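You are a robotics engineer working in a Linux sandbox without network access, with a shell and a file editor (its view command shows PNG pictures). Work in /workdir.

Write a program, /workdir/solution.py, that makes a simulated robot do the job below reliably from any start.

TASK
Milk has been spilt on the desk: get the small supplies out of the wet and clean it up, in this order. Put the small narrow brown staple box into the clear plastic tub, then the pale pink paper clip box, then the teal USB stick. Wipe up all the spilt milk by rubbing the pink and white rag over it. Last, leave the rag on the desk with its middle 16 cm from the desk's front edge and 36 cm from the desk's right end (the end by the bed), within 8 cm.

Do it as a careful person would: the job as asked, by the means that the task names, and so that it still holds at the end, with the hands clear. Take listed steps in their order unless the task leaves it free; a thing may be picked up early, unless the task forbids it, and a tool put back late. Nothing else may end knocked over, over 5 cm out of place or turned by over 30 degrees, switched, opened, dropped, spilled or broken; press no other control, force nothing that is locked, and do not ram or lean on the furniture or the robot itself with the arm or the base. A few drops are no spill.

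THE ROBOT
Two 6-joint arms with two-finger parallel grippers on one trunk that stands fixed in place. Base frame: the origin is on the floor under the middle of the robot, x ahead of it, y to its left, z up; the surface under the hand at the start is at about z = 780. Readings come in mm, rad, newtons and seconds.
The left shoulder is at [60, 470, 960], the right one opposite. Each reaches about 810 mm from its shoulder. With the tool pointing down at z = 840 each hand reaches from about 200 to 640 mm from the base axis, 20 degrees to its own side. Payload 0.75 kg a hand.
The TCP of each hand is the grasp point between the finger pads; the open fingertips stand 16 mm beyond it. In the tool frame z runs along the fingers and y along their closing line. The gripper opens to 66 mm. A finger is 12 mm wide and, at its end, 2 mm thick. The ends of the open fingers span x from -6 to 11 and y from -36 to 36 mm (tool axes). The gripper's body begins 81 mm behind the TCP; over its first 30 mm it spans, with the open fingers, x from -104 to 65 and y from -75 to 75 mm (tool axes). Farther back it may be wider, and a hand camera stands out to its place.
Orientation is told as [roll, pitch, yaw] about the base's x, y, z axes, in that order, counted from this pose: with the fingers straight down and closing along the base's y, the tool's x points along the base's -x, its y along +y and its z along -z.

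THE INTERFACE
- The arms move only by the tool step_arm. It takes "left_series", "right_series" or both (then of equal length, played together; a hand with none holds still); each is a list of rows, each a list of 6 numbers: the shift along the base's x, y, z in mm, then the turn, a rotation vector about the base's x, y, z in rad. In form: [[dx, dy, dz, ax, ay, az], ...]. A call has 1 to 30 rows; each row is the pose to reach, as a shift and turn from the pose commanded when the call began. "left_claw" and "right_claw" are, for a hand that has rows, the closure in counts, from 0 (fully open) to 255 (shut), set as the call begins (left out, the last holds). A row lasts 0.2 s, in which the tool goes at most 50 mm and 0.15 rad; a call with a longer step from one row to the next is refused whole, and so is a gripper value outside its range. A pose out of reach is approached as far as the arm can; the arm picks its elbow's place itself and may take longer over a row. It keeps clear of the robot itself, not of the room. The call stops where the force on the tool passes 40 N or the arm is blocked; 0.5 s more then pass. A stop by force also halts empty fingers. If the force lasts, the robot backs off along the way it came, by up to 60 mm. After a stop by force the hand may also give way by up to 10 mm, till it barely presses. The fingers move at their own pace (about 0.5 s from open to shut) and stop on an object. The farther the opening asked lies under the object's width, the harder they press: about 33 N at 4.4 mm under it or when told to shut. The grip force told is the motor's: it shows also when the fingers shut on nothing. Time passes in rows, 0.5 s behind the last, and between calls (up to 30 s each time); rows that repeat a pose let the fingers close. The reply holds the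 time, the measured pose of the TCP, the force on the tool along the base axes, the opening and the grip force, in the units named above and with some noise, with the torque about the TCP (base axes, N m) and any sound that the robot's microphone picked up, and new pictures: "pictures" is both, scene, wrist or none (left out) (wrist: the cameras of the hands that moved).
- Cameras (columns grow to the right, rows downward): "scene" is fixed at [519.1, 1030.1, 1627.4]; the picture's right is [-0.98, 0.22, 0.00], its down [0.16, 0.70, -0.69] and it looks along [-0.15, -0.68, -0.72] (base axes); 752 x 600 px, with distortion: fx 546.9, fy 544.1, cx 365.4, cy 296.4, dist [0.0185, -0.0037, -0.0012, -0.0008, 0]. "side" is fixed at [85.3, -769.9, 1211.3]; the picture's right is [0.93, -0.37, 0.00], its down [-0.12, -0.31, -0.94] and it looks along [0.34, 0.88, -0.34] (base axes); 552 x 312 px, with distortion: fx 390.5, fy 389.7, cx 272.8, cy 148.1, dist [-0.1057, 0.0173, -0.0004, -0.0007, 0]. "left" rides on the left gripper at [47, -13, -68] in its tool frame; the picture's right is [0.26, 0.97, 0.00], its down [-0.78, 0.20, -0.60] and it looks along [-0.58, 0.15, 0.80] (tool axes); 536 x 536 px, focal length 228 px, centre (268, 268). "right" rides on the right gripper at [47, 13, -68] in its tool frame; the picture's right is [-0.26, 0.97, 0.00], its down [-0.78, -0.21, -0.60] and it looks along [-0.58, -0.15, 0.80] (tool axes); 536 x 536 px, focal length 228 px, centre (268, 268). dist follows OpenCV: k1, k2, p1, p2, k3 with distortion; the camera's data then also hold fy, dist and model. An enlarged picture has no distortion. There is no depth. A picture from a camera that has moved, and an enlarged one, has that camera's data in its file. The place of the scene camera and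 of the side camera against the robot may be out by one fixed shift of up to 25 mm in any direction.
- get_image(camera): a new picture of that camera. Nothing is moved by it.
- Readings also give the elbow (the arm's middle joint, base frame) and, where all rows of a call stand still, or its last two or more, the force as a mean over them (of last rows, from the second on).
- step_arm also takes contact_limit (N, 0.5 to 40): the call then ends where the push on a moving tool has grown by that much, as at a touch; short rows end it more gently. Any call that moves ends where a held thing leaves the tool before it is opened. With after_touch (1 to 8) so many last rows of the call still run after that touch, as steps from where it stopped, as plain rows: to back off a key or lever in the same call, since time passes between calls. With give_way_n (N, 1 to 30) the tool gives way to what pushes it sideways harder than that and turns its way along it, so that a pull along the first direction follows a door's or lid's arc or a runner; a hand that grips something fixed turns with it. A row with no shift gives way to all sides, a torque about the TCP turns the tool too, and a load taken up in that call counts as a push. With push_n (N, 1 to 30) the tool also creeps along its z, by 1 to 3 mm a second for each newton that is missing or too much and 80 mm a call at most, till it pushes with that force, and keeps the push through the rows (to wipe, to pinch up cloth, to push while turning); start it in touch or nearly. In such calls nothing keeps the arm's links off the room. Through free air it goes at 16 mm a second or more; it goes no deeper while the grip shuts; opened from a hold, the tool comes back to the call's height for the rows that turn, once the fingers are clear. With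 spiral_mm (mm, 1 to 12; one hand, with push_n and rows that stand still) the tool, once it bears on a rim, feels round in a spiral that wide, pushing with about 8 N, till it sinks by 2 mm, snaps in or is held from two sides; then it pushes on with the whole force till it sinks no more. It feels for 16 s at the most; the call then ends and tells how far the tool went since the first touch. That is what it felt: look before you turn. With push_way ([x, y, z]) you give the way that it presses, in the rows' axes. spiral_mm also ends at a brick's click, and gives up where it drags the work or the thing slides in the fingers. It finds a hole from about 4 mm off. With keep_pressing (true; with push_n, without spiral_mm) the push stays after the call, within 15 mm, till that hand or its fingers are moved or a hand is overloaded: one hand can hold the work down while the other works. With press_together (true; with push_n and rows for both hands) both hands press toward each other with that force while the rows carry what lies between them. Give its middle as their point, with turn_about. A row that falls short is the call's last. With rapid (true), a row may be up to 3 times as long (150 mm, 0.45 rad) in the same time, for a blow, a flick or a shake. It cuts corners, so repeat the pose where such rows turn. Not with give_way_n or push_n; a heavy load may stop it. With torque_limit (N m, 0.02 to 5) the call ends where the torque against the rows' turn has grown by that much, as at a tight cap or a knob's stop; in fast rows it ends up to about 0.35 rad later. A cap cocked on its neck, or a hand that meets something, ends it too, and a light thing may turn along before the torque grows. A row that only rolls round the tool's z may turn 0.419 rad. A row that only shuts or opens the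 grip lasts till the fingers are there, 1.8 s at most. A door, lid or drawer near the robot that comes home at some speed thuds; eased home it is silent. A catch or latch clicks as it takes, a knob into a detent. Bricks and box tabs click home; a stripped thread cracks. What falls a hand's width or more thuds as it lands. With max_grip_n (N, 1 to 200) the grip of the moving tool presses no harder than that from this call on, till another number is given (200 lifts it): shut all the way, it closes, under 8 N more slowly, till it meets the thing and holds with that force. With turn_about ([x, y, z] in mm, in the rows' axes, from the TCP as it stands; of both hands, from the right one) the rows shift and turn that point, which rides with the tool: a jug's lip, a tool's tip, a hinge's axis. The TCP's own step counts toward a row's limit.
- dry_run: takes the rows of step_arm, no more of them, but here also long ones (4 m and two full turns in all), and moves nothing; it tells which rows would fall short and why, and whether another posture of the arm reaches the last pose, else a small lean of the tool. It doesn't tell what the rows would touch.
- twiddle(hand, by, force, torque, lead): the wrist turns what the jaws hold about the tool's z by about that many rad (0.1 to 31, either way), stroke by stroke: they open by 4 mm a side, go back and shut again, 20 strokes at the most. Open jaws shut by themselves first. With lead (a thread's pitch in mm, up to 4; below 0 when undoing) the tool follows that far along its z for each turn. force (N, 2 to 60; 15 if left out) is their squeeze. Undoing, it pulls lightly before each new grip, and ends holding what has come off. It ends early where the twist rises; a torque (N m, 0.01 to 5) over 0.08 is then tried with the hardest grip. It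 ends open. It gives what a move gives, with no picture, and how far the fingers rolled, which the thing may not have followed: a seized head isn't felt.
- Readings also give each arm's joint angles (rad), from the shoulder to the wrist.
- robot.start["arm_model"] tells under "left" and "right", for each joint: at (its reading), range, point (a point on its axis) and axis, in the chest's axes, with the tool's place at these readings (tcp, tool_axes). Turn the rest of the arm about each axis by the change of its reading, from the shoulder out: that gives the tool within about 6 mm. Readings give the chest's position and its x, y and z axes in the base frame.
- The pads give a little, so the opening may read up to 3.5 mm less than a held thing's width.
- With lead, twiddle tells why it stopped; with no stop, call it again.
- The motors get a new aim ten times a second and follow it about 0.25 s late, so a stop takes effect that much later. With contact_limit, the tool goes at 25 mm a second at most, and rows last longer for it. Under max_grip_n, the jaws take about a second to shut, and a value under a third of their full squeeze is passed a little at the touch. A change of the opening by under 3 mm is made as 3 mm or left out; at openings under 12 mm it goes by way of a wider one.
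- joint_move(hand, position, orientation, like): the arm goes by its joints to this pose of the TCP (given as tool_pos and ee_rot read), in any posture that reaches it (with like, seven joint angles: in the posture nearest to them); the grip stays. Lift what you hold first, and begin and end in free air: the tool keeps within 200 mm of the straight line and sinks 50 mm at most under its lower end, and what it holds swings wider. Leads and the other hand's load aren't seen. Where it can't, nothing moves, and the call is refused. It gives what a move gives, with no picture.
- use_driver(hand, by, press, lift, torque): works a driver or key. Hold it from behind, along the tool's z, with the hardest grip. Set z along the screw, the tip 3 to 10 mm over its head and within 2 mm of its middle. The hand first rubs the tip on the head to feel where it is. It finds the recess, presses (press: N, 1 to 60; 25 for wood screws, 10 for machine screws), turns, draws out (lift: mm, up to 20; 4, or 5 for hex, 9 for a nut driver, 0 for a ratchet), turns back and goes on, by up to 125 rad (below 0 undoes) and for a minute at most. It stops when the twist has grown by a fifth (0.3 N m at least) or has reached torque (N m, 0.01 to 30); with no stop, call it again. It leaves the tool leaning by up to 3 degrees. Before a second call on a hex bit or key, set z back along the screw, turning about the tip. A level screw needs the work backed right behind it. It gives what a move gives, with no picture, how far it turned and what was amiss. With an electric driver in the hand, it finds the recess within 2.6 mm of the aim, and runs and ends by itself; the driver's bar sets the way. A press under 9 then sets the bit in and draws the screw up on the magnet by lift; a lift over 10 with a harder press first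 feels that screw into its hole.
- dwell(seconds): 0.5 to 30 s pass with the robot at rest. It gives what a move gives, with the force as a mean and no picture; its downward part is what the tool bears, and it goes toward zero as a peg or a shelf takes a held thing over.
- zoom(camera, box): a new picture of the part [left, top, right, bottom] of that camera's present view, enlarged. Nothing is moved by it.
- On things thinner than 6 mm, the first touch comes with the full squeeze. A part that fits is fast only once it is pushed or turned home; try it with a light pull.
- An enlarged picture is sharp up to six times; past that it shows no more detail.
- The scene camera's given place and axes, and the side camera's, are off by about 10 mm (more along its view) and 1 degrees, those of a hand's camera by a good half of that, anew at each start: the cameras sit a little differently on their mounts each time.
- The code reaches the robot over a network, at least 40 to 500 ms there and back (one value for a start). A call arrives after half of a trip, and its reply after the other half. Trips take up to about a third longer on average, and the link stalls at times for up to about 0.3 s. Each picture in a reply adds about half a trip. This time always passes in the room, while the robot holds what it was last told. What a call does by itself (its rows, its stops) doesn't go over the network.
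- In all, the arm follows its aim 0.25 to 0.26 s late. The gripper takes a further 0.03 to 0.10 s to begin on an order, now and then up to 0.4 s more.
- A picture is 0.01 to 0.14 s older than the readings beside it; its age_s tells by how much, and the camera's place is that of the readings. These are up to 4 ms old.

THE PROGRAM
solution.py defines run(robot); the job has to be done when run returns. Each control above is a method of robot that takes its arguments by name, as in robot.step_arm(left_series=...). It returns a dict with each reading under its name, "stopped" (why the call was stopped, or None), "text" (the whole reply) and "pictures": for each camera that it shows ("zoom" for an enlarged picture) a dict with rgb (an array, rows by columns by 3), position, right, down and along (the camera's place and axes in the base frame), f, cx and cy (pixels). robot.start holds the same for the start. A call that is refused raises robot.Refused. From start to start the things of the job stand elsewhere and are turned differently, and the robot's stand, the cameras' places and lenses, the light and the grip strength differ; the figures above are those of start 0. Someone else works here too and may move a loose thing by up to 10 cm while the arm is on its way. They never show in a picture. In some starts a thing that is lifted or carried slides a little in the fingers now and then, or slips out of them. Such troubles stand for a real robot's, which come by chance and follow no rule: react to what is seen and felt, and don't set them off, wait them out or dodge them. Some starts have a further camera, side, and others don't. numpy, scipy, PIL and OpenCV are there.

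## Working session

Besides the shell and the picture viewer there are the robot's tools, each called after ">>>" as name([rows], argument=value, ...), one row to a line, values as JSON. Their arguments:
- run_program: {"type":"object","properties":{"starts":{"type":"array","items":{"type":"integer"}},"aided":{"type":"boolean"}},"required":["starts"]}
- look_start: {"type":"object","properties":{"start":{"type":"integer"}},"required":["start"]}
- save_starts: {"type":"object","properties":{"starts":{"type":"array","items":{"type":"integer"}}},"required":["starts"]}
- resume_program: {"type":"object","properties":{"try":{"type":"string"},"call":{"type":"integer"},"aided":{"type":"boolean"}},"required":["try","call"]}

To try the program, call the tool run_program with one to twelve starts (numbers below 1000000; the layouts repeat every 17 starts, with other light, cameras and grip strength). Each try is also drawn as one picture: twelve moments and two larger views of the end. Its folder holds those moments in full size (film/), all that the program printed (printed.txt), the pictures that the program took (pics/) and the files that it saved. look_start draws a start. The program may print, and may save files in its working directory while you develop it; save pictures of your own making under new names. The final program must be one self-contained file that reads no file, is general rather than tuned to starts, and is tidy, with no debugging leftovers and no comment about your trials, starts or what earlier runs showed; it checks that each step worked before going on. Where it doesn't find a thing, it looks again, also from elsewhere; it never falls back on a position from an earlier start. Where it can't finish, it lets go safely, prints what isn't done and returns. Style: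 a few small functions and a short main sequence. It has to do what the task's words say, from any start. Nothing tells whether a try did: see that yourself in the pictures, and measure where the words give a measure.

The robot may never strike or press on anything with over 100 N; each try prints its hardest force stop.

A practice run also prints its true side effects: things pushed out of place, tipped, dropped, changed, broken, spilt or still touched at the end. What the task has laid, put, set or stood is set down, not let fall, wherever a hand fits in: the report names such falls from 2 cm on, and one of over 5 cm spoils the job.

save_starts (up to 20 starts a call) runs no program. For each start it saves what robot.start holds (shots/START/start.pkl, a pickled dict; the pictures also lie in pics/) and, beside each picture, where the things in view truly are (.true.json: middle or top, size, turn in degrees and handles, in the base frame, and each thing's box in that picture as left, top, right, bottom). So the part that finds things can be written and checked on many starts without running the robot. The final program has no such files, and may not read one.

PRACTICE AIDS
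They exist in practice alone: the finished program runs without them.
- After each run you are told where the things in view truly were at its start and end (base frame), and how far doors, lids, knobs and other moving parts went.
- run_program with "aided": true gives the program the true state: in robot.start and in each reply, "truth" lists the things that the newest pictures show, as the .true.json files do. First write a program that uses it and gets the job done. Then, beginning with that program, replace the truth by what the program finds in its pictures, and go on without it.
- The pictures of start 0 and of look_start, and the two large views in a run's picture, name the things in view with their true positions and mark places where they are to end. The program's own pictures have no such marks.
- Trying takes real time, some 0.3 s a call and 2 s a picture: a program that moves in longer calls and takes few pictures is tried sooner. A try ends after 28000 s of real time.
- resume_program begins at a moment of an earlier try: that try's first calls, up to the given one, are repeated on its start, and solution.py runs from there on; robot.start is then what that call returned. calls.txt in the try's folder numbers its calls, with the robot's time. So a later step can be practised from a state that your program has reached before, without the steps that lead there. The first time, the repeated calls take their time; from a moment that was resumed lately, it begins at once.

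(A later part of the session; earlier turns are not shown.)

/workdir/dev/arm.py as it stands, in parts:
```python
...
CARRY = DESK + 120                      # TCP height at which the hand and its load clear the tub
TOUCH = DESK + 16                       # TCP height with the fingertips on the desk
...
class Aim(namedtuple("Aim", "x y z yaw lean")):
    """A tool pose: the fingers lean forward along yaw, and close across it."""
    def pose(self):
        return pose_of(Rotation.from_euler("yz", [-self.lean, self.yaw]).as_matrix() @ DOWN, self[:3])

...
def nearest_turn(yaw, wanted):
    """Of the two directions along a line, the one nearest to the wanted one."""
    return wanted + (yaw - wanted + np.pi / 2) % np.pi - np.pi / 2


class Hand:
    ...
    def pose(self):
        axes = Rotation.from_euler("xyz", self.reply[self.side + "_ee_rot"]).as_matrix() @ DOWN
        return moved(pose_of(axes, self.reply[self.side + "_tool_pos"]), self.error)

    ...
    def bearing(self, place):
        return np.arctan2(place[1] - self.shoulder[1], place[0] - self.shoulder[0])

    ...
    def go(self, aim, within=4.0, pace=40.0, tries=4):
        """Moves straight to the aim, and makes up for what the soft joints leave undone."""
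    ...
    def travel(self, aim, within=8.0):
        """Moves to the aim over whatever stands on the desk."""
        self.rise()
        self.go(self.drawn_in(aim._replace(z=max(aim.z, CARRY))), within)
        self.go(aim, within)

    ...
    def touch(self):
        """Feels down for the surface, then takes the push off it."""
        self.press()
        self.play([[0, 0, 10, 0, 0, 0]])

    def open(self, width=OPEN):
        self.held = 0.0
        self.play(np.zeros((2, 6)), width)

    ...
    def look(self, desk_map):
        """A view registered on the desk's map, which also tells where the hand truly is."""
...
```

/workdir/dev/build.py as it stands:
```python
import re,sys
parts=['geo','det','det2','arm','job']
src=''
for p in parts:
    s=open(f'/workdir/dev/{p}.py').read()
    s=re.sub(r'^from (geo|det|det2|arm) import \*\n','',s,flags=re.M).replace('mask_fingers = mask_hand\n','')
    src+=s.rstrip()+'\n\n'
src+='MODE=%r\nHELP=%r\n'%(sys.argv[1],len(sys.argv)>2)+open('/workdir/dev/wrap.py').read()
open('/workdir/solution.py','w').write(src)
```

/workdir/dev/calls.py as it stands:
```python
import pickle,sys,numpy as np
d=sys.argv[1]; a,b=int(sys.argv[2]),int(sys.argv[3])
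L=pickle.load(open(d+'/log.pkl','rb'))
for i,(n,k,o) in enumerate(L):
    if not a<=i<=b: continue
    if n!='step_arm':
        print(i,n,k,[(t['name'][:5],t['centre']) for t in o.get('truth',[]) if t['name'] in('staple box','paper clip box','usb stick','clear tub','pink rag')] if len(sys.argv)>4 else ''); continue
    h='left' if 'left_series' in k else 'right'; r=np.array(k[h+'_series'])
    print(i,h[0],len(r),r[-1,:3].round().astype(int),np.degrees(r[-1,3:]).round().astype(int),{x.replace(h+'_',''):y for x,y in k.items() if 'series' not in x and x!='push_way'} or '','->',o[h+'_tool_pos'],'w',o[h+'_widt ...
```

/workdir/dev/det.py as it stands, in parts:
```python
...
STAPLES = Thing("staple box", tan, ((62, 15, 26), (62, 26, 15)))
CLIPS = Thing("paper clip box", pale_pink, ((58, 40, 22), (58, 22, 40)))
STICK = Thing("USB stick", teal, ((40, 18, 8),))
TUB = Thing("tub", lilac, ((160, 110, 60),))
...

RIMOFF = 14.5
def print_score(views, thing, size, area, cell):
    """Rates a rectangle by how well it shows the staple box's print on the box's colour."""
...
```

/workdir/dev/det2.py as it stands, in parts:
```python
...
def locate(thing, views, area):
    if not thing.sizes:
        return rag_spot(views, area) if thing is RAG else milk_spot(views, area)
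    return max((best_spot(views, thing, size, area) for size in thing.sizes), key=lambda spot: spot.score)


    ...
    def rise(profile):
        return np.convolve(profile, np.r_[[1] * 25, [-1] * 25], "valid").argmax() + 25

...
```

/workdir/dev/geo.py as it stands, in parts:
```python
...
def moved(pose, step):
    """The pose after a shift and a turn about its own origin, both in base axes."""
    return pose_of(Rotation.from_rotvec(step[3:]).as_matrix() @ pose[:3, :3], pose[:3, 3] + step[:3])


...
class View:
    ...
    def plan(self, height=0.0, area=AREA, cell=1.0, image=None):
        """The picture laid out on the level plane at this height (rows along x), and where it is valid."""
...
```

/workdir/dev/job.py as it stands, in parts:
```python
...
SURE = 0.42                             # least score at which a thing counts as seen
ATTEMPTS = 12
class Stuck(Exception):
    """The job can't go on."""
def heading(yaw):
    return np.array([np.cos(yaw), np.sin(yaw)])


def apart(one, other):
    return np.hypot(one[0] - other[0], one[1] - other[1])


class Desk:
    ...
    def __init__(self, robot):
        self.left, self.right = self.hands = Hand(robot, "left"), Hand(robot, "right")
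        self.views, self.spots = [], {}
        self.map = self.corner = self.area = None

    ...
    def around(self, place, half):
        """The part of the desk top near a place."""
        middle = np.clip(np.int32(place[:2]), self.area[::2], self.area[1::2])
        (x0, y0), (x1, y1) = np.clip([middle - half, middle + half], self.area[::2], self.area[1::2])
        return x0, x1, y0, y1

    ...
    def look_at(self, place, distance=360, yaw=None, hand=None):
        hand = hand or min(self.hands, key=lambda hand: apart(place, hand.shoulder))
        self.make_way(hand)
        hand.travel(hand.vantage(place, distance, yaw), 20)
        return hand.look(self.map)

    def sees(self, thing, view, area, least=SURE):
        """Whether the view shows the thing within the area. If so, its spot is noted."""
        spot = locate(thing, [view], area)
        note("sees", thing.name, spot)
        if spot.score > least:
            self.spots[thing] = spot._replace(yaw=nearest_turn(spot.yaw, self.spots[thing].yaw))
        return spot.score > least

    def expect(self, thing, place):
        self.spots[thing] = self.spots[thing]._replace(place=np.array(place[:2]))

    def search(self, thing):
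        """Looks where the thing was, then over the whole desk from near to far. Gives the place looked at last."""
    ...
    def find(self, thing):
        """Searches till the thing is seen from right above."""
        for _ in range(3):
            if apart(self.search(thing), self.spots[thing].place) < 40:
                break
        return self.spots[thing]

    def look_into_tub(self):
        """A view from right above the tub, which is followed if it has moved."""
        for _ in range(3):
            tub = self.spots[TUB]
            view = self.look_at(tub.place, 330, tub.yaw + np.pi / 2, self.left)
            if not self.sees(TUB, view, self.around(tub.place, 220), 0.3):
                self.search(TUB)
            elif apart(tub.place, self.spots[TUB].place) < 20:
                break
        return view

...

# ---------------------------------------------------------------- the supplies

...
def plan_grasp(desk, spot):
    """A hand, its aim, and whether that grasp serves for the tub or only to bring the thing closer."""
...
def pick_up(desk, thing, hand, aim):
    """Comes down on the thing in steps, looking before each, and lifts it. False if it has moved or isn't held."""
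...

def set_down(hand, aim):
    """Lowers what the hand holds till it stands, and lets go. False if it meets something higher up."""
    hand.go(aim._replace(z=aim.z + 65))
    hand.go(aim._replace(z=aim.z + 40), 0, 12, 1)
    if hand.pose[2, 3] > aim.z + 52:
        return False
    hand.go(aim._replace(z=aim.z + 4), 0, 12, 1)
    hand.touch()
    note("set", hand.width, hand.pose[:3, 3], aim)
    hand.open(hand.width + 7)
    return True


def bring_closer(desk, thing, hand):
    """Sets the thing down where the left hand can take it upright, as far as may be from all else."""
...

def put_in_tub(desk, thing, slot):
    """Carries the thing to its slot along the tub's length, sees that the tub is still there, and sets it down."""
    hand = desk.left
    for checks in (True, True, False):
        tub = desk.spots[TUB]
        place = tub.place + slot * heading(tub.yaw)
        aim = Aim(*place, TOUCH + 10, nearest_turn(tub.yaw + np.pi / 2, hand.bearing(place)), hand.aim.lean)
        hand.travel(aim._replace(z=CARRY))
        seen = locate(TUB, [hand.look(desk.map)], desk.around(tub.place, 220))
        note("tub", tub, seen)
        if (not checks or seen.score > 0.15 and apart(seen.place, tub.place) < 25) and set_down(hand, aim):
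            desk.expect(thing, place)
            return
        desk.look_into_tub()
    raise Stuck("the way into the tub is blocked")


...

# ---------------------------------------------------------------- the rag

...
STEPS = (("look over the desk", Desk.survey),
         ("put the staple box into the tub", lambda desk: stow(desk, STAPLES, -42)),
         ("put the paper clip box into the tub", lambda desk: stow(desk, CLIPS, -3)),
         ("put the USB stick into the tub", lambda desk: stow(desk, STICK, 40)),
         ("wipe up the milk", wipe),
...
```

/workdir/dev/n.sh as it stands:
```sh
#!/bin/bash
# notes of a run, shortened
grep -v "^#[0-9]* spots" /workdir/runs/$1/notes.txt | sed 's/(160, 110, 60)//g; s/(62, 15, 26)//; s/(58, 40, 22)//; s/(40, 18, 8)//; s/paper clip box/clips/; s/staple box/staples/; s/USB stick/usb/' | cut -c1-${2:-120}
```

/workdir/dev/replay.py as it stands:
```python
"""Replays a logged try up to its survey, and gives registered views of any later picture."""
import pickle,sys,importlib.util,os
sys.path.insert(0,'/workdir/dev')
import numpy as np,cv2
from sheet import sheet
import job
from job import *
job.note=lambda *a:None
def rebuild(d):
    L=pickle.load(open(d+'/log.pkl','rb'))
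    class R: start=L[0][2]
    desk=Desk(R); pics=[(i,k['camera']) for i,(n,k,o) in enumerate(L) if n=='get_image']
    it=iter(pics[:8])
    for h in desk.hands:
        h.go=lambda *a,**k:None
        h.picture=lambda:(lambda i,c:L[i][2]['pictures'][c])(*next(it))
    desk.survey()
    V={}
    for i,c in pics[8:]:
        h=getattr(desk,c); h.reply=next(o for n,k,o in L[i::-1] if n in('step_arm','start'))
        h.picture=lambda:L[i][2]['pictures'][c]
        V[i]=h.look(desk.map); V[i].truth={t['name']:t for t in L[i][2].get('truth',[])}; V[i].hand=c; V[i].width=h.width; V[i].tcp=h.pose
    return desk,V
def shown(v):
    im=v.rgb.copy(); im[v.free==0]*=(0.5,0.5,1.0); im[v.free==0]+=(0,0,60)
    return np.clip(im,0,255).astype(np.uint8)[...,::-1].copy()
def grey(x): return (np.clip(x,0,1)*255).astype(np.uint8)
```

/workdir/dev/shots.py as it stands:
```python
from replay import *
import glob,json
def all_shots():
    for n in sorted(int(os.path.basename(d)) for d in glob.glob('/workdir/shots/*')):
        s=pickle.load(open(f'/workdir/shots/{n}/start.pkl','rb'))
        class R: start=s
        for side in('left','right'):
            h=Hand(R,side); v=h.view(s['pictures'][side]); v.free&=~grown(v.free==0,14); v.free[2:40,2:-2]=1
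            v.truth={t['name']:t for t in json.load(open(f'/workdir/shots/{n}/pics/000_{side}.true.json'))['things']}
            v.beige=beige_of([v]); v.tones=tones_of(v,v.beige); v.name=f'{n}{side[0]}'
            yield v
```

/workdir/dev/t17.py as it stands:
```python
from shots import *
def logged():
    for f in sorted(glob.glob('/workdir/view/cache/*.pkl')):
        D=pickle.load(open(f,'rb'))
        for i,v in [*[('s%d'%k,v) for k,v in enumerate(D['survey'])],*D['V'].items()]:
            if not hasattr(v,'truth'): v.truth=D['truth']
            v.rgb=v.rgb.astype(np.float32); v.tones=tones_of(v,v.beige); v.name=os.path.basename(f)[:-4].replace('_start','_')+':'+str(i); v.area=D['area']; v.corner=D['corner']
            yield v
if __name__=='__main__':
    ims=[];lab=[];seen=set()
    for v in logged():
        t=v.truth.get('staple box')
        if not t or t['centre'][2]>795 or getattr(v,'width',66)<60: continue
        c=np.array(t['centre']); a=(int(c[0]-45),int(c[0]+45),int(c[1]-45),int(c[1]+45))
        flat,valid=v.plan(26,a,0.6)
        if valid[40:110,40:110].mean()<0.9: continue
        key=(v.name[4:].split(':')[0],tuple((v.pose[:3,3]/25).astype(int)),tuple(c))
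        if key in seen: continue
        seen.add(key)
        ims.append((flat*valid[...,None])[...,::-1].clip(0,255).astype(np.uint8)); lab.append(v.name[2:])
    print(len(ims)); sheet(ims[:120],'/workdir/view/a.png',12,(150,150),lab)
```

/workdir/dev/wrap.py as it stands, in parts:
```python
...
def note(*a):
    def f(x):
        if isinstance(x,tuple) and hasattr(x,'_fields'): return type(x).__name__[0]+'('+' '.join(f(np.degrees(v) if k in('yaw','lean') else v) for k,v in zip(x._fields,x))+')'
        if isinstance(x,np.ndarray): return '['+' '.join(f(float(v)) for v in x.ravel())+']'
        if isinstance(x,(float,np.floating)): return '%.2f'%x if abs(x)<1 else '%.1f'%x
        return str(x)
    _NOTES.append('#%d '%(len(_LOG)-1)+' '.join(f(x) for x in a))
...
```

```bash
cd /workdir/dev; python3 - <<'E'
s=open('det.py').read()
s=s.replace('RIMOFF = 14.5\n','').replace('RIMOFF','14')
open('det.py','w').write(s)
s=open('job.py').read()
i=s.index('    def look_into_tub'); j=s.index('# ---------------------------------------------------------------- the supplies')
s=s[:i]+'''    def over_tub(self):
        """A view from right above the tub, which is followed if it has moved."""
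        for _ in range(3):
            tub = self.spots[TUB]
            view = self.look_at(tub.place, 330, tub.yaw + np.pi / 2, self.left)
            if not self.sees(TUB, view, self.around(tub.place, 220)):
                self.search(TUB)
            elif apart(tub.place, self.spots[TUB].place) < 20:
                break
        return view

    def look_into_tub(self, *expected):
        """Notes where along the tub its contents lie, with brightness judged against the tub's own floor."""
        view, tub = self.over_tub(), self.spots[TUB]
        floor = np.percentile(view.plan(area=self.around(tub.place, 45), image=view.tones.light)[0], 40)
        view.tones = view.tones._replace(light=0.45 * (view.tones.light / floor) ** 2)
        for thing in (*self.in_tub, *expected):
            spot = locate(thing, [view], self.around(tub.place, 110))
            offset = np.array([heading(tub.yaw), heading(tub.yaw + np.pi / 2)]) @ (spot.place - tub.place)
            note("in tub", thing.name, spot, offset)
            if spot.score > SURE and np.all(abs(offset) < np.array(tub.size[:2]) / 2):
                self.in_tub[thing] = offset[0], abs(heading(spot.yaw - tub.yaw)) @ spot.size[:2] / 2

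    def free_slot(self, width):
        """The first place along the tub with room for this width and the fingers, else the roomiest."""
        slots = np.arange(width / 2 - 50, 51 - width / 2)
        room = np.full(len(slots), 13.0)
        for middle, half in self.in_tub.values():
            room = np.minimum(room, abs(slots - middle) - half - width / 2)
        return self.spots[TUB].place + slots[room.argmax()] * heading(self.spots[TUB].yaw)


'''+s[j:]
s=s.replace("self.views, self.spots = [], {}","self.views, self.spots, self.in_tub = [], {}, {}")
s=s.replace('''def set_down(hand, aim):
    """Lowers what the hand holds till it stands, and lets go. False if it meets something higher up."""
    hand.go(aim._replace(z=aim.z + 65))
    hand.go(aim._replace(z=aim.z + 40), 0, 12, 1)
    if hand.pose[2, 3] > aim.z + 52:
        return False
    hand.go(aim._replace(z=aim.z + 4), 0, 12, 1)
    hand.touch()
    note("set", hand.width, hand.pose[:3, 3], aim)
''','''def set_down(hand, aim, above=14):
    """Lowers what the hand holds till it stands, and lets go. False if it stops too far above the aim."""
    hand.go(aim._replace(z=aim.z + 65))
    hand.go(aim._replace(z=aim.z + 40), 0, 12, 1)
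    if hand.pose[2, 3] > aim.z + 52:
        return False
    hand.go(aim._replace(z=aim.z + 4), 0, 12, 1)
    hand.touch()
    note("set", hand.width, hand.pose[:3, 3], aim)
    if hand.pose[2, 3] > aim.z + above:
        return False
''')
i=s.index('def put_in_tub'); j=s.index('# ---------------------------------------------------------------- the rag')
s=s[:i]+'''def put_in_tub(desk, thing):
    """Carries the thing over a free slot, sees that the tub is still there, and sets it down."""
    hand = desk.left
    for strict in (True, True, False, False):
        tub, place = desk.spots[TUB], desk.free_slot(hand.held)
        aim = Aim(*place, TOUCH + 10, nearest_turn(tub.yaw + np.pi / 2, hand.bearing(place)), hand.aim.lean)
        hand.travel(aim._replace(z=CARRY))
        seen = locate(TUB, [hand.look(desk.map)], desk.around(tub.place, 220))
        note("tub", tub, seen)
        there = seen.score > 0.15 and apart(seen.place, tub.place) < 25
        if (there or not strict) and set_down(hand, aim, 14 if strict else 35):
            desk.expect(thing, place)
            return
        desk.look_into_tub()
    raise Stuck("the way into the tub is blocked")


def stow(desk, thing):
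    """Gets the thing into the tub, taking it anew wherever it has been moved or has slipped to."""
    for _ in range(ATTEMPTS):
        if desk.spots[thing].score < SURE:
            desk.find(thing)
        hand, aim, direct = plan_grasp(desk, desk.spots[thing])
        try:
            if pick_up(desk, thing, hand, aim):
                put_in_tub(desk, thing) if direct else bring_closer(desk, thing, hand)
        except Slipped:
            note("SLIP", hand.pose[:3, 3])
            desk.expect(thing, hand.pose[:3, 3])
        hand.rise()
        hand.open()
        if apart(desk.spots[thing].place, desk.spots[TUB].place) < 160:
            desk.look_into_tub(thing)
        if thing in desk.in_tub:
            return
        desk.find(thing)
    raise Stuck("it doesn't stay in the hand")


'''+s[j:]
s=s.replace('STAPLES, -42','STAPLES').replace('CLIPS, -3','CLIPS').replace('STICK, 40','STICK')
open('job.py','w').write(s)
E
cat ../runs/007_start3/notes.txt | cut -c1-200 | sed -n 1,60p; python3 calls.py ../runs/007_start3 64 72;  python3 calls.py ../runs/007_start3 82 88
```

```text
#16 spots S([358.8 3.2] 9.1 (62, 15, 26) 0.55) S([325.0 91.7] 18.5 (58, 40, 22) 0.81) S([277.0 7.0] 90.0 (40, 18, 8) 0.85) S([312.6 258.0] -2.1 (160, 110, 60) 0.68)
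#19 sees staple box S([359.0 3.2] 7.7 (62, 15, 26) 0.73)
#23 sees staple box S([357.0 3.4] 8.3 (62, 15, 26) 0.66)
#30 shut 14.2 [357.8 4.1 803.1] A(357.0 3.4 805.0 8.3 0.00)
#35 tub S([312.6 258.0] -2.1 (160, 110, 60) 0.68) S([313.0 258.5] -2.1 (160, 110, 60) 0.59)
#39 set 14.2 [271.3 258.4 823.0] A(270.7 259.6 805.0 -92.1 0.00)
#45 tub S([312.6 258.0] -2.1 (160, 110, 60) 0.68) S([313.2 257.3] -1.4 (160, 110, 60) 0.67)
#45 sees staple box S([274.2 260.0] 90.0 (62, 15, 26) 0.82)
#47 sees paper clip box S([324.6 91.3] 18.5 (58, 40, 22) 0.88)
#50 sees paper clip box S([324.2 91.1] 18.4 (58, 40, 22) 0.84)
#54 shut 0.00 [322.8 90.9 801.4] A(324.2 91.1 805.0 18.4 0.00)
#59 sees paper clip box S([368.2 41.0] 20.4 (58, 40, 22) 0.81)
#61 sees paper clip box S([367.4 40.4] 20.8 (58, 40, 22) 0.86)
#64 sees paper clip box S([366.9 39.6] 20.9 (58, 40, 22) 0.83)
#68 shut 39.5 [366.7 39.5 803.0] A(366.9 39.6 805.0 20.9 0.00)
#70 STOPPED stopped in row 1 (left hand): the held thing left the tool; the commanded pose is now the measured one
#76 sees paper clip box S([359.3 45.6] 27.6 (58, 40, 22) 0.90)
#79 sees paper clip box S([358.1 45.1] 27.4 (58, 40, 22) 0.87)
#81 sees paper clip box S([357.7 44.0] 27.5 (58, 40, 22) 0.84)
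#85 shut 39.5 [358.3 45.2 802.5] A(357.7 44.0 805.0 27.5 0.00)
#86 STOPPED stopped in row 4 (left hand): the held thing left the tool; the commanded pose is now the measured one
#91 sees paper clip box S([355.2 51.4] 27.5 (58, 40, 22) 0.90)
#96 sees paper clip box S([354.1 50.8] 27.4 (58, 40, 22) 0.88)
#99 sees paper clip box S([353.3 49.6] 27.3 (58, 40, 22) 0.81)
#104 shut 39.5 [352.3 48.8 806.4] A(353.3 49.6 805.0 27.3 0.00)
#109 tub S([312.6 258.0] -2.1 (160, 110, 60) 0.68) S([312.8 259.0] -2.2 (160, 110, 60) 0.46)
#115 set 39.5 [308.3 257.6 810.1] A(309.7 258.1 805.0 -92.1 0.00)
#121 tub S([312.6 258.0] -2.1 (160, 110, 60) 0.68) S([313.3 257.2] -1.7 (160, 110, 60) 0.67)
#121 sees paper clip box S([309.6 256.0] 90.0 (58, 40, 22) 0.65)
#123 sees USB stick S([277.0 8.0] 90.0 (40, 18, 8) 0.89)
#126 sees USB stick S([276.5 8.1] 88.3 (40, 18, 8) 0.89)
#132 shut 17.5 [269.4 7.1 796.3] A(276.5 8.1 802.0 -91.7 0.00)
#138 tub S([312.6 258.0] -2.1 (160, 110, 60) 0.68) S([316.6 257.0] 0.01 (160, 110, 60) 0.48)
#143 set 17.5 [352.6 256.3 801.1] A(352.6 256.6 805.0 -92.1 0.00)
#149 tub S([312.6 258.0] -2.1 (160, 110, 60) 0.68) S([314.6 257.0] 0.00 (160, 110, 60) 0.70)
#149 sees USB stick S([352.5 258.7] 93.3 (40, 18, 8) 0.82)
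64 get_image {'camera': 'left'} 
65 l 1 [ -1   2 -25] [0 0 0]  -> [365.5, 38.7, 829.4] w 66.0 0.2 F [ 3 -4  6] 74.5  
66 l 2 [0 0 0] [0 0 0] {'claw': 7} -> [365.5, 38.9, 828.6] w 66.0 0.0 F [ 2 -3  5] 75.5  
67 l 2 [  2  -1 -25] [0 0 0]  -> [366.3, 37.4, 803.7] w 66.0 0.1 F [0 0 6] 76.5  
68 l 4 [0 0 0] [0 0 0] {'max_grip_n': 12, 'claw': 255} -> [367.0, 37.4, 801.4] w 39.5 9.4 F [-6  8  3] 79.9  
69 l 4 [ 0  0 97] [0 0 0]  -> [363.6, 41.2, 872.0] w 40.0 0.3 F [-2  1 -9] 81.2  
70 l 2 [ 4 -4 26] [-2 -1  0]  -> [364.7, 40.3, 878.5] w 21.5 0.0 F [ 4 -6  2] 82.4 stopped in row 1 (left hand): the held thing left the tool;  
71 l 1 [ 2 -3 20] [-2 -1  0]  -> [364.6, 40.6, 880.0] w 9.2 0.0 F [ 1  0 -8] 83.2  
72 l 1 [ 3 -3 18] [-2 -1  0]  -> [367.6, 35.7, 898.8] w 0.0 26.1 F [-1  1 -8] 84.0  
82 l 1 [ -1   0 -28] [ 0  1 -1]  -> [357.3, 42.8, 828.7] w 65.8 0.0 F [ 3 -4  6] 94.9  
83 l 2 [0 0 0] [0 0 0] {'claw': 7} -> [357.2, 43.0, 827.2] w 65.8 0.2 F [ 1 -5  6] 95.9  
84 l 2 [  0  -1 -24] [0 0 0]  -> [356.6, 44.3, 802.2] w 65.8 0.1 F [-6  7  5] 96.9  
85 l 4 [0 0 0] [0 0 0] {'max_grip_n': 12, 'claw': 255} -> [358.0, 43.4, 800.9] w 39.5 9.5 F [-5  6  3] 100.0  
86 l 4 [-1 -1 97] [0 0 0]  -> [356.6, 45.6, 876.5] w 18.8 0.1 F [ 6 -8  3] 102.3 stopped in row 4 (left hand): the held thing left the tool;  
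87 l 1 [ 1 -3 22] [-2 -1  0]  -> [357.4, 44.4, 883.8] w 0.0 23.9 F [ 11 -14  -4] 103.3  
88 l 1 [ 0 -2 15] [-1 -1  0]  -> [357.0, 41.8, 896.9] w 0.0 23.4 F [ 6 -6 -7] 104.0  
```

```bash
cd /workdir/dev; time timeout 570 python3 ev2.py l 'clear tub' 'staple box' 'paper clip box' 'usb stick' 2>&1 | cut -c1-330
```

```text
real	9m30.029s
user	0m4.861s
sys	0m0.779s
```

```bash
cd /workdir/dev; pkill -f ev2.py; cat > t33.py <<'E'
from t17 import *
import time
cv2.setNumThreads(1)
g=logged(); V=[next(g) for _ in range(12)]
for th in (STAPLES,CLIPS,STICK,TUB):
  for vs,a in ((V[:8],V[0].area),(V[9:10],(260,440,-100,80)),(V[9:10],(220,600,-200,180))):
    t=time.time(); s=locate(th,vs,a); print(th.name,a,'%.2f s'%(time.time()-t),s.place,s.score)
E
python3 t33.py; ps aux | grep python | head
```

```text
staple box (np.int64(215), np.int64(675), np.int64(-377), 560) 7.17 s [358.   3.] 0.7422083888834363
staple box (260, 440, -100, 80) 0.81 s [358.   3.] 0.7055086651654019
staple box (220, 600, -200, 180) 1.76 s [358.   3.] 0.7055086651654019
paper clip box (np.int64(215), np.int64(675), np.int64(-377), 560) 2.97 s [324.5  92.5] 0.7379330396652222
paper clip box (260, 440, -100, 80) 0.33 s [321.5  78.5] 0.1909952461719513
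paper clip box (220, 600, -200, 180) 0.68 s [325.  91.] 0.6528433561325073
USB stick (np.int64(215), np.int64(675), np.int64(-377), 560) 1.07 s [276.5   7. ] 0.8197349309921265
USB stick (260, 440, -100, 80) 0.16 s [278.   8.] 0.6072032451629639
USB stick (220, 600, -200, 180) 0.66 s [277.   7.] 0.5750111937522888
tub (np.int64(215), np.int64(675), np.int64(-377), 560) 1.14 s [312.5 257.5] 0.784247875213623
tub (260, 440, -100, 80) 0.34 s [404.   78.5] 0.09768727421760559
tub (220, 600, -200, 180) 0.59 s [394.  173.5] 0.10493936389684677
agent     4882  0.0  0.0   4320  2640 ?        S    06:23   0:00 grep python
```

```bash
cd /workdir/dev; (nohup python3 ev2.py ls 'clear tub' > /workdir/view/ev_tub.txt 2>&1 &) ; cd /workdir; python3 dev/build.py all; sleep 420; cat view/ev_tub.txt | cut -c1-400
```

```text
clear tub  16 true [0.49 0.7  0.79] 104l=0.45 138l=0.51 168l=0.52 014_0:s3=0.59 10l=0.73 007_3:s0=0.74 015_3:s0=0.74
  off 007_3:s0=[ 4. -4.]/3 015_3:s0=[ 4. -4.]/3 015_3:s3=[4. 3.]/-1 007_3:s3=[4. 3.]/-1 015_5:s0=[ 0. -4.]/-1 | other size []
  false [0.16 0.23 0.31] 015_14:70=0.32[296, 201] 013_14:70=0.32[296, 200] 015_14:s4=0.32[293, 117] 013_14:s4=0.31[293, 117] 175r=0.31[287, 169] 014_14:s4=0.31[293, 117]
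```

>>> run_program(starts=[206,208,211,212], aided=true)

```text
start 206: the program ran to its end; ended at 298 s after 179 calls; force stops 0; side effects: none; picture: runs/016_start206/film.png
truly, at the start (base frame, mm): staple box middle [447.0, 120.0, 793.0], turned 60.0 degrees; clear tub middle [310.0, 304.0, 810.0], turned -172.0 degrees; paper clip box middle [246.0, 112.0, 791.0], turned -73.0 degrees; usb stick middle [275.0, -1.0, 784.0], turned -90.0 degrees; pink rag middle [569.0, -267.0, 788.0], its own corners [[487.0, -201.0, 781.0], [535.0, -323.0, 781.0], [646.0, -342.0, 785.0], [647.0, -190.0, 781.0]], 46% lying open; front desk strip top [355.0, 285.0, 780.0], turned -90.0 degrees; near power lead middle [586.0, 304.0, 786.0]; crumpled plastic bag middle [596.0, 288.0, 784.0], its own corners [[509.0, 391.0, 787.0], [519.0, 202.0, 780.0], [680.0, 184.0, 781.0], [678.0, 384.0, 780.0]], 80% lying open; near lead plug middle [609.0, 283.0, 800.0], turned 35.0 degrees; video lead middle [657.0, 104.0, 784.0]; near lead connector middle [654.0, 318.0, 789.0], turned -174.0 degrees; top paper sheet middle [689.0, 65.0, 806.0], its own corners [[574.0, 151.0, 794.0], [594.0, -44.0, 796.0], [804.0, -22.0, 817.0], [783.0, 173.0, 815.0]], 100% lying open; bottom paper sheet middle [688.0, 63.0, 805.0], its own corners [[576.0, 154.0, 794.0], [589.0, -42.0, 795.0], [800.0, -28.0, 816.0], [786.0, 168.0, 815.0]], 100% lying open; middle paper sheet middle [690.0, 65.0, 806.0], its own corners [[572.0, 148.0, 794.0], [598.0, -46.0, 797.0], [808.0, -17.0, 817.0], [781.0, 177.0, 815.0]], 100% lying open; near video lead plug middle [687.0, 231.0, 788.0], turned 172.0 degrees; lower blue folder cover middle [674.0, -12.0, 796.0], turned to -0.0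 degrees (shut 0.0, open 178.0)
truly, at the end (base frame, mm): staple box middle [304.0, 264.0, 797.0], turned -172.0 degrees; clear tub middle [308.0, 307.0, 810.0], turned -172.0 degrees; paper clip box middle [303.0, 304.0, 795.0], turned -83.0 degrees; usb stick middle [302.0, 349.0, 788.0], turned -136.0 degrees; pink rag middle [384.0, -31.0, 793.0], its own corners [[370.0, -41.0, 781.0], [388.0, -87.0, 783.0], [422.0, -54.0, 781.0], [399.0, 26.0, 783.0]], 25% lying open; front desk strip top [355.0, 285.0, 780.0], turned -90.0 degrees; lower blue folder cover middle [674.0, -12.0, 796.0], turned to -0.0 degrees (shut 0.0, open 178.0); lower blue folder middle [673.0, -13.0, 794.0], turned -86.0 degrees; upper blue folder cover middle [689.0, -5.0, 801.0], turned to -0.0 degrees (shut 0.0, open 178.0); upper blue folder middle [688.0, -6.0, 799.0], turned -86.0 degrees; near power lead middle [586.0, 304.0, 786.0]; bottom paper sheet middle [688.0, 63.0, 805.0], its own corners [[576.0, 154.0, 794.0], [589.0, -42.0, 795.0], [800.0, -28.0, 816.0], [786.0, 168.0, 815.0]], 100% lying open; top paper sheet middle [689.0, 65.0, 806.0], its own corners [[574.0, 151.0, 794.0], [594.0, -44.0, 796.0], [804.0, -22.0, 817.0], [783.0, 173.0, 815.0]], 100% lying open; middle paper sheet middle [690.0, 65.0, 806.0], its own corners [[572.0, 148.0, 794.0], [598.0, -46.0, 797.0], [808.0, -17.0, 817.0], [781.0, 177.0, 815.0]], 100% lying open; video lead middle [657.0, 104.0, 784.0]; crumpled plastic bag middle [596.0, 288.0, 784.0], its own corners [[509.0, 391.0, 787.0], [519.0, 202.0, 780.0], [680.0, 184.0, 781.0], [678.0, 384.0, 780.0]], 80% lying open
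truly, parts that move: lower blue folder cover turns from 0 (shut) to 178 (open) degrees: -0 at the start, -0 to -0 on the way, -0 at the end; socket one switch turns from -11 (shut) to 11 (open) degrees: -11 at the start, -11 to -11 on the way, -11 at the end; upper blue folder cover turns from 0 (shut) to 178 (open) degrees: -0 at the start, -0 to -0 on the way, -0 at the end; right ctrl key slides from 0 (shut) to 3 (open) mm: -0 at the start, -0 to -0 on the way, -0 at the end; yellow folder cover turns from 0 (shut) to 178 (open) degrees: -0 at the start, -0 to -0 on the way, -0 at the end; left key slides from 0 (shut) to 3 (open) mm: -0 at the start, -0 to -0 on the way, -0 at the end; down key slides from 0 (shut) to 3 (open) mm: -0 at the start, -0 to -0 on the way, -0 at the end; number pad dot key slides from 0 (shut) to 3 (open) mm: -0 at the start, -0 to -0 on the way, -0 at the end

start 208: the program ran to its end; ended at 379 s after 226 calls; force stops 0; side effects: none; picture: runs/016_start208/film.png
truly, at the start (base frame, mm): staple box middle [420.0, -24.0, 793.0], turned 75.0 degrees; clear tub middle [387.0, 366.0, 810.0], turned 101.0 degrees; paper clip box middle [420.0, 126.0, 791.0], turned 155.0 degrees; usb stick middle [325.0, -1.0, 784.0], turned -90.0 degrees; pink rag middle [619.0, -267.0, 788.0], its own corners [[537.0, -201.0, 781.0], [585.0, -323.0, 781.0], [696.0, -342.0, 785.0], [697.0, -190.0, 781.0]], 46% lying open; front desk strip top [405.0, 285.0, 780.0], turned -90.0 degrees; near power lead middle [636.0, 303.0, 786.0]; crumpled plastic bag middle [646.0, 288.0, 784.0], its own corners [[559.0, 391.0, 787.0], [569.0, 202.0, 780.0], [730.0, 184.0, 781.0], [728.0, 383.0, 780.0]], 80% lying open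; near lead plug middle [659.0, 283.0, 800.0], turned 35.0 degrees
truly, at the end (base frame, mm): staple box middle [324.0, 358.0, 797.0], turned 95.0 degrees; clear tub middle [379.0, 363.0, 810.0], turned 99.0 degrees; paper clip box middle [363.0, 362.0, 795.0], turned -171.0 degrees; usb stick middle [409.0, 362.0, 788.0], turned -178.0 degrees; pink rag middle [420.0, -28.0, 793.0], its own corners [[401.0, -33.0, 781.0], [373.0, -80.0, 782.0], [467.0, -20.0, 781.0], [422.0, 18.0, 783.0]], 23% lying open; front desk strip top [405.0, 285.0, 780.0], turned -90.0 degrees; lower blue folder cover middle [724.0, -13.0, 796.0], turned to -0.0 degrees (shut 0.0, open 178.0); lower blue folder middle [723.0, -13.0, 794.0], turned -86.0 degrees
truly, parts that move: lower blue folder cover turns from 0 (shut) to 178 (open) degrees: -0 at the start, -0 to -0 on the way, -0 at the end; upper blue folder cover turns from 0 (shut) to 178 (open) degrees: -0 at the start, -0 to -0 on the way, -0 at the end; yellow folder cover turns from 0 (shut) to 178 (open) degrees: -0 at the start, -0 to -0 on the way, -0 at the end; right ctrl key slides from 0 (shut) to 3 (open) mm: -0 at the start, -0 to -0 on the way, -0 at the end; number pad dot key slides from 0 (shut) to 3 (open) mm: -0 at the start, -0 to -0 on the way, -0 at the end; number pad zero key slides from 0 (shut) to 3 (open) mm: -0 at the start, -0 to -0 on the way, -0 at the end; number pad enter key slides from 0 (shut) to 3 (open) mm: -0 at the start, -0 to -0 on the way, -0 at the end; right key slides from 0 (shut) to 3 (open) mm: -0 at the start, -0 to -0 on the way, -0 at the end

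start 211: the program ran to its end; ended at 330 s after 180 calls; force stops 0; side effects: none; picture: runs/016_start211/film.png
truly, at the start (base frame, mm): staple box middle [403.0, 170.0, 793.0], turned 58.0 degrees; clear tub middle [359.0, 324.0, 810.0], turned 49.0 degrees; paper clip box middle [243.0, 169.0, 791.0], turned 140.0 degrees; usb stick middle [275.0, 49.0, 784.0], turned -90.0 degrees; pink rag middle [569.0, -217.0, 788.0], its own corners [[487.0, -151.0, 781.0], [535.0, -273.0, 781.0], [646.0, -292.0, 785.0], [647.0, -140.0, 781.0]], 46% lying open; front desk strip top [355.0, 335.0, 780.0], turned -90.0 degrees; lower blue folder cover middle [674.0, 37.0, 796.0], turned to -0.0 degrees (shut 0.0, open 178.0); lower blue folder middle [673.0, 37.0, 794.0], turned -86.0 degrees; upper blue folder cover middle [689.0, 44.0, 801.0], turned to -0.0 degrees (shut 0.0, open 178.0); upper blue folder middle [688.0, 44.0, 799.0], turned -86.0 degrees
truly, at the end (base frame, mm): staple box middle [379.0, 300.0, 797.0], turned -132.0 degrees; clear tub middle [353.0, 328.0, 810.0], turned 49.0 degrees; paper clip box middle [352.0, 323.0, 795.0], turned -44.0 degrees; usb stick middle [325.0, 361.0, 788.0], turned -83.0 degrees; pink rag middle [390.0, -12.0, 793.0], its own corners [[388.0, 13.0, 781.0], [345.0, -59.0, 781.0], [449.0, -31.0, 782.0], [401.0, 39.0, 783.0]], 25% lying open; front desk strip top [355.0, 335.0, 780.0], turned -90.0 degrees; lower blue folder cover middle [674.0, 37.0, 796.0], turned to -0.0 degrees (shut 0.0, open 178.0); lower blue folder middle [673.0, 37.0, 794.0], turned -86.0 degrees; upper blue folder cover middle [689.0, 44.0, 801.0], turned to -0.0 degrees (shut 0.0, open 178.0); upper blue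 folder middle [688.0, 44.0, 799.0], turned -86.0 degrees; bottom paper sheet middle [688.0, 113.0, 805.0], its own corners [[576.0, 203.0, 794.0], [589.0, 8.0, 795.0], [800.0, 22.0, 816.0], [786.0, 218.0, 815.0]], 100% lying open; top paper sheet middle [689.0, 114.0, 806.0], its own corners [[574.0, 201.0, 794.0], [594.0, 6.0, 796.0], [804.0, 28.0, 817.0], [783.0, 223.0, 815.0]], 100% lying open; middle paper sheet middle [690.0, 115.0, 806.0], its own corners [[572.0, 198.0, 794.0], [598.0, 4.0, 797.0], [808.0, 33.0, 817.0], [781.0, 227.0, 815.0]], 100% lying open; video lead middle [657.0, 154.0, 784.0]; yellow folder cover middle [721.0, 47.0, 807.0], turned to -0.0 degrees (shut 0.0, open 178.0); yellow folder middle [720.0, 47.0, 805.0], turned -84.0 degrees
truly, parts that move: lower blue folder cover turns from 0 (shut) to 178 (open) degrees: -0 at the start, -0 to -0 on the way, -0 at the end; upper blue folder cover turns from 0 (shut) to 178 (open) degrees: -0 at the start, -0 to -0 on the way, -0 at the end; down key slides from 0 (shut) to 3 (open) mm: -0 at the start, -0 to -0 on the way, -0 at the end; right key slides from 0 (shut) to 3 (open) mm: -0 at the start, -0 to -0 on the way, -0 at the end; number pad zero key slides from 0 (shut) to 3 (open) mm: -0 at the start, -0 to -0 on the way, -0 at the end; number pad dot key slides from 0 (shut) to 3 (open) mm: -0 at the start, -0 to -0 on the way, -0 at the end; left key slides from 0 (shut) to 3 (open) mm: -0 at the start, -0 to -0 on the way, -0 at the end; number pad enter key slides from 0 (shut) to 3 (open) mm: -0 at the start, -0 to -0 on the way, -0 at the end

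start 212: the program ran to its end; ended at 361 s after 234 calls; force stops 0; side effects: none; picture: runs/016_start212/film.png
truly, at the start (base frame, mm): staple box middle [412.0, -30.0, 793.0], turned 179.0 degrees; clear tub middle [360.0, 196.0, 810.0], turned -108.0 degrees; paper clip box middle [318.0, 37.0, 791.0], turned 114.0 degrees; usb stick middle [325.0, -51.0, 784.0], turned -90.0 degrees; pink rag middle [619.0, -317.0, 788.0], its own corners [[537.0, -251.0, 781.0], [585.0, -373.0, 781.0], [696.0, -392.0, 785.0], [697.0, -240.0, 781.0]], 46% lying open; front desk strip top [405.0, 235.0, 780.0], turned -90.0 degrees; near power lead middle [636.0, 253.0, 786.0]; crumpled plastic bag middle [646.0, 238.0, 784.0], its own corners [[559.0, 341.0, 787.0], [569.0, 152.0, 780.0], [730.0, 134.0, 781.0], [728.0, 333.0, 780.0]], 80% lying open; near lead plug middle [659.0, 233.0, 800.0], turned 35.0 degrees; video lead middle [707.0, 54.0, 784.0]; bottom paper sheet middle [738.0, 13.0, 805.0], its own corners [[626.0, 103.0, 794.0], [639.0, -92.0, 795.0], [850.0, -78.0, 816.0], [836.0, 118.0, 815.0]], 100% lying open; top paper sheet middle [739.0, 14.0, 806.0], its own corners [[624.0, 101.0, 794.0], [644.0, -94.0, 796.0], [854.0, -72.0, 817.0], [833.0, 123.0, 815.0]], 100% lying open; middle paper sheet middle [740.0, 15.0, 806.0], its own corners [[622.0, 98.0, 794.0], [648.0, -96.0, 797.0], [858.0, -67.0, 817.0], [831.0, 127.0, 815.0]], 100% lying open
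truly, at the end (base frame, mm): staple box middle [408.0, 181.0, 797.0], turned -113.0 degrees; clear tub middle [361.0, 197.0, 810.0], turned -108.0 degrees; paper clip box middle [316.0, 208.0, 795.0], turned -15.0 degrees; usb stick middle [366.0, 187.0, 788.0], turned -172.0 degrees; pink rag middle [420.0, -75.0, 793.0], its own corners [[406.0, -79.0, 781.0], [412.0, -151.0, 781.0], [467.0, -90.0, 781.0], [401.0, -22.0, 781.0]], 25% lying open; front desk strip top [405.0, 235.0, 780.0], turned -90.0 degrees; lower blue folder cover middle [724.0, -63.0, 796.0], turned to -0.0 degrees (shut 0.0, open 178.0); lower blue folder middle [723.0, -63.0, 794.0], turned -86.0 degrees; upper blue folder cover middle [739.0, -56.0, 801.0], turned to -0.0 degrees (shut 0.0, open 178.0); upper blue folder middle [738.0, -56.0, 799.0], turned -86.0 degrees; bottom paper sheet middle [738.0, 13.0, 805.0], its own corners [[626.0, 103.0, 794.0], [639.0, -92.0, 795.0], [850.0, -78.0, 816.0], [836.0, 118.0, 815.0]], 100% lying open; top paper sheet middle [739.0, 14.0, 806.0], its own corners [[624.0, 101.0, 794.0], [644.0, -94.0, 796.0], [854.0, -72.0, 817.0], [833.0, 123.0, 815.0]], 100% lying open; middle paper sheet middle [740.0, 15.0, 806.0], its own corners [[622.0, 98.0, 794.0], [648.0, -96.0, 797.0], [858.0, -67.0, 817.0], [831.0, 127.0, 815.0]], 100% lying open
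truly, parts that move: socket one switch turns from -11 (shut) to 11 (open) degrees: -11 at the start, -11 to -11 on the way, -11 at the end; lower blue folder cover turns from 0 (shut) to 178 (open) degrees: -0 at the start, -0 to -0 on the way, -0 at the end; upper blue folder cover turns from 0 (shut) to 178 (open) degrees: -0 at the start, -0 to -0 on the way, -0 at the end; yellow folder cover turns from 0 (shut) to 178 (open) degrees: -0 at the start, -0 to -0 on the way, -0 at the end; number pad zero key slides from 0 (shut) to 3 (open) mm: -0 at the start, -0 to -0 on the way, -0 at the end; number pad dot key slides from 0 (shut) to 3 (open) mm: -0 at the start, -0 to -0 on the way, -0 at the end; right key slides from 0 (shut) to 3 (open) mm: -0 at the start, -0 to -0 on the way, -0 at the end; down key slides from 0 (shut) to 3 (open) mm: -0 at the start, -0 to -0 on the way, -0 at the end
```

```bash
cd /workdir; for r in 206 208 211 212; do echo == $r; dev/n.sh 016_start$r | grep -E "set|in tub|tub S|milk|rag off|SLIP|STOP|MISS|pinch"; done
```

```text
== 206
#32 tub S([310.5 306.0] 98.0  0.77) S([312.0 306.5] 97.0  0.29)
#38 set 14.3 [312.9 265.2 808.0] A(316.5 263.6 806.0 8.0 0.00)
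#43 sees tub S([310.5 306.5] 98.0  0.79)
#43 in tub staples S([306.0 264.0] 188.0  0.79) [-41.5 10.4]
#59 tub S([310.5 306.5] 98.0  0.79) S([312.0 308.0] 98.0  0.21)
#65 set 39.5 [307.2 306.9 807.1] A(310.5 306.2 806.0 8.0 0.00)
#70 sees tub S([310.5 306.5] 98.0  0.74)
#70 in tub staples S([307.0 263.0] 187.0  0.81) [-42.6 9.5]
#70 in tub clips S([306.0 307.0] 7.0  0.78) [1.1 4.4]
#91 tub S([310.5 306.5] 98.0  0.74) S([310.5 308.0] 97.0  0.23)
#96 set 17.2 [300.8 350.3 799.9] A(304.7 347.7 806.0 8.0 0.00)
#101 sees tub S([309.0 309.5] 98.0  0.71)
#101 in tub staples S([306.0 266.0] 188.0  0.62) [-42.7 9.0]
#101 in tub clips S([304.5 307.0] 7.0  0.79) [-1.8 4.8]
#101 in tub usb S([297.0 352.0] 6.0  0.77) [43.8 6.0]
#104 sees milk S([399.9 -149.0] 0.00 [99.0 118.0] 1)
#113 pinch [569.3 -259.9 797.0] A(567.8 -260.8 816.0 22.4 0.00)
#132 milk left False
#151 milk left False 5125 0.18
#169 milk left False 0 0.03
#179 rag off [-5.3 -8.5]
== 208
#21 MISS staples S([394.0 9.0] 71.0  0.60) [388.0, 21.0, 793.0]
#46 tub S([383.0 362.0] 11.0  0.68) S([384.5 362.5] 12.0  0.43)
#51 set 14.0 [337.1 354.8 808.8] A(340.8 353.8 806.0 -79.0 0.00)
#56 sees tub S([375.5 358.0] 10.0  0.74)
#56 in tub staples S([331.0 353.0] 100.0  0.61) [-44.7 2.8]
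#63 MISS clips S([418.0 123.0] 67.0  0.40) [420.0, 126.0, 791.0]
#68 STOPPED stopped in row 1 (left hand): the held thing left the tool; the commanded pose is now the measured one
#68 SLIP [416.4 123.0 887.8]
#81 MISS clips S([415.0 126.5] 63.0  0.42) [416.0, 130.0, 791.0]
#90 tub S([375.5 358.0] 10.0  0.74) S([375.5 358.5] 10.0  0.34)
#95 set 39.4 [367.6 358.5 808.9] A(371.4 357.3 806.0 -80.0 0.00)
#100 sees tub S([375.5 358.5] 10.0  0.72)
#100 in tub staples S([321.0 352.0] 96.0  0.64) [-54.8 3.1]
#100 in tub clips S([367.0 357.5] 100.0  0.82) [-8.5 0.49]
#118 tub S([375.5 358.5] 10.0  0.72) S([375.5 358.5] 10.0  0.39)
#123 set 17.2 [405.0 366.1 801.4] A(408.6 364.3 806.0 -80.0 0.00)
#128 sees tub S([374.0 358.5] 10.0  0.70)
#128 in tub staples S([320.0 352.0] 96.0  0.60) [-54.3 3.0]
#128 in tub clips S([360.0 356.0] 100.0  0.84) [-14.2 -0.03]
#128 in tub usb S([403.5 363.5] 101.0  0.76) [29.9 -0.20]
#131 sees milk S([451.5 -153.6] 0.00 [98.0 118.0] 1)
#140 pinch [623.8 -260.3 797.4] A(621.0 -263.2 816.0 20.2 10.0)
#159 milk left False
#179 milk left False 4396 0.19
#197 milk left False 1370 0.08
#216 milk left False 70 0.05
#226 rag off [-4.3 -10.9]
== 211
#32 tub S([356.0 323.0] 139.0  0.74) S([357.5 323.5] 139.0  0.42)
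#38 set 14.3 [384.8 297.1 809.9] A(388.3 294.9 806.0 49.0 0.00)
#43 sees tub S([357.5 323.5] 139.0  0.75)
#43 in tub staples S([383.0 295.0] 229.0  0.71) [-37.9 4.8]
#59 tub S([357.5 323.5] 139.0  0.75) S([357.5 323.5] 139.0  0.38)
#65 set 39.4 [353.8 325.7 815.8] A(355.4 325.3 806.0 49.0 0.00)
#70 sees tub S([357.5 323.5] 139.0  0.72)
#70 in tub staples S([382.0 295.0] 230.0  0.70) [-37.2 5.4]
#70 in tub clips S([349.0 325.5] 48.0  0.87) [7.7 4.1]
#91 tub S([357.5 323.5] 139.0  0.72) S([357.5 322.0] 139.0  0.48)
#96 set 17.4 [322.0 352.6 804.9] A(326.0 350.9 806.0 49.0 0.00)
#101 sees tub S([351.5 328.0] 140.0  0.79)
#101 in tub staples S([378.0 298.0] 229.0  0.67) [-39.6 5.9]
#101 in tub clips S([350.5 323.0] 46.0  0.85) [-2.4 4.5]
#101 in tub usb S([320.5 356.0] 51.0  0.66) [41.7 -1.5]
#104 sees milk S([399.5 -101.4] 0.00 [97.0 117.0] 1)
#113 pinch [570.7 -208.9 796.5] A(567.6 -211.8 816.0 27.0 5.0)
#132 milk left False
#151 milk left False 2311 0.14
#169 milk left False 0 0.02
#180 rag off [4.4 -16.9]
== 212
#36 set 14.2 [406.9 63.9 804.9] A(405 62 803.0 57.0 20.0)
#43 sees tub S([358.5 196.0] 163.0  0.97)
#43 in tub staples S([255.0 86.0] 357.0  0.00) [66.8 135.5]
#64 tub S([358.5 196.0] 163.0  0.97) S([360.0 196.5] 162.0  0.44)
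#70 set 14.2 [397.3 185.8 809.0] A(399.5 183.5 806.0 -107.0 0.00)
#76 sees tub S([358.5 196.5] 163.0  0.80)
#76 in tub staples S([392.0 187.0] 253.0  0.85) [-34.8 -0.71]
#95 tub S([358.5 196.5] 163.0  0.80) S([358.5 196.5] 163.0  0.37)
#101 set 39.4 [351.9 199.2 809.0] A(353.0 198.2 806.0 -107.0 0.00)
#107 sees tub S([358.5 196.5] 163.0  0.83)
#107 in tub staples S([392.0 187.0] 253.0  0.76) [-34.8 -0.71]
#107 in tub clips S([345.0 197.0] 73.0  0.77) [13.1 3.5]
#124 tub S([358.5 196.5] 163.0  0.83) S([360.0 196.5] 162.0  0.45)
#131 set 17.4 [374.5 195.8 803.4] A(375.0 191.4 806.0 -107.0 5.0)
#137 sees tub S([360.0 196.5] 162.0  0.78)
#137 in tub staples S([409.0 181.0] 248.0  0.78) [-51.4 -0.40]
#137 in tub clips S([313.5 207.5] 74.0  0.59) [47.6 3.9]
#137 in tub usb S([367.5 194.0] 74.0  0.82) [-7.9 0.06]
#140 sees milk S([452.3 -202.3] 0.00 [99.0 118.0] 1)
#149 pinch [627.3 -313.0 797.5] A(624.6 -314.2 816.0 15.4 5.0)
#168 milk left False
#188 milk left False 7187 0.22
#206 milk left False 796 0.06
#225 milk left False 0 0.04
#234 rag off [-2.1 -12.3]
```

```bash
cd /workdir/dev; python3 - <<'E'
s=open('job.py').read()
s=s.replace("slots = np.arange(width / 2 - 50, 51 - width / 2)\n        room = np.full(len(slots), 13.0)","slots = np.arange(width / 2 - 50, 59 - width / 2)\n        room = np.full(len(slots), 11.0)")
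open('job.py','w').write(s)
E
cat resid2.py; cat resid3.py
```

```text
from replay import *
ims=[];lb=[]
for d in sys.argv[1:]:
    desk,V=rebuild('/workdir/runs/'+d); m=desk.milk.mean(0); a=tuple(np.int32([m[0]-140,m[0]+140,m[1]-140,m[1]+140]))
    N=[int(l.split()[0][1:]) for l in open(f'/workdir/runs/{d}/notes.txt') if 'milk left' in l]
    P=[V[i].plan(0,a,0.7) for i in N]
    for i,(f,ok) in zip(N,P):
        g,ok2=P[-1]; ok=ok&ok2
        if i!=N[-1]:
            r=np.log(blur(f[...,2],2)+4)-np.log(blur(g[...,2],2)+4); r-=np.median(r[ok]); ims.append(grey(0.5+r*3*ok)); lb.append(f'{d[9:]} {i} minus last')
    for i in N:
        t=V[i].tones; ims.append(grey(V[i].plan(0,a,0.7,0.5-3*(t.yellow+0.55*t.red))[0])); lb.append(f'{i} greyness')
sheet(ims,'/workdir/view/a.png',5,(360,360),lb)
from replay import *
for d in sys.argv[1:]:
    desk,V=rebuild('/workdir/runs/'+d); m=desk.milk.mean(0); a=desk.around(m,100)
    N=[int(l.split()[0][1:]) for l in open(f'/workdir/runs/{d}/notes.txt') if 'milk left' in l]
    P=[evidence([V[i]],lambda t:t.red+t.yellow,0,a,1.0,np.nan) for i in N]
    for p,q in zip(P,P[1:]):
        r=q-p; r=blur(np.nan_to_num(r-np.nanmedian(r)),3)
        print(d,[int((abs(r)>t).sum()) for t in(.02,.03,.04,.06,.08)],'max %.3f'%abs(r).max(),'unseen %.2f'%np.isnan(q).mean())
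```

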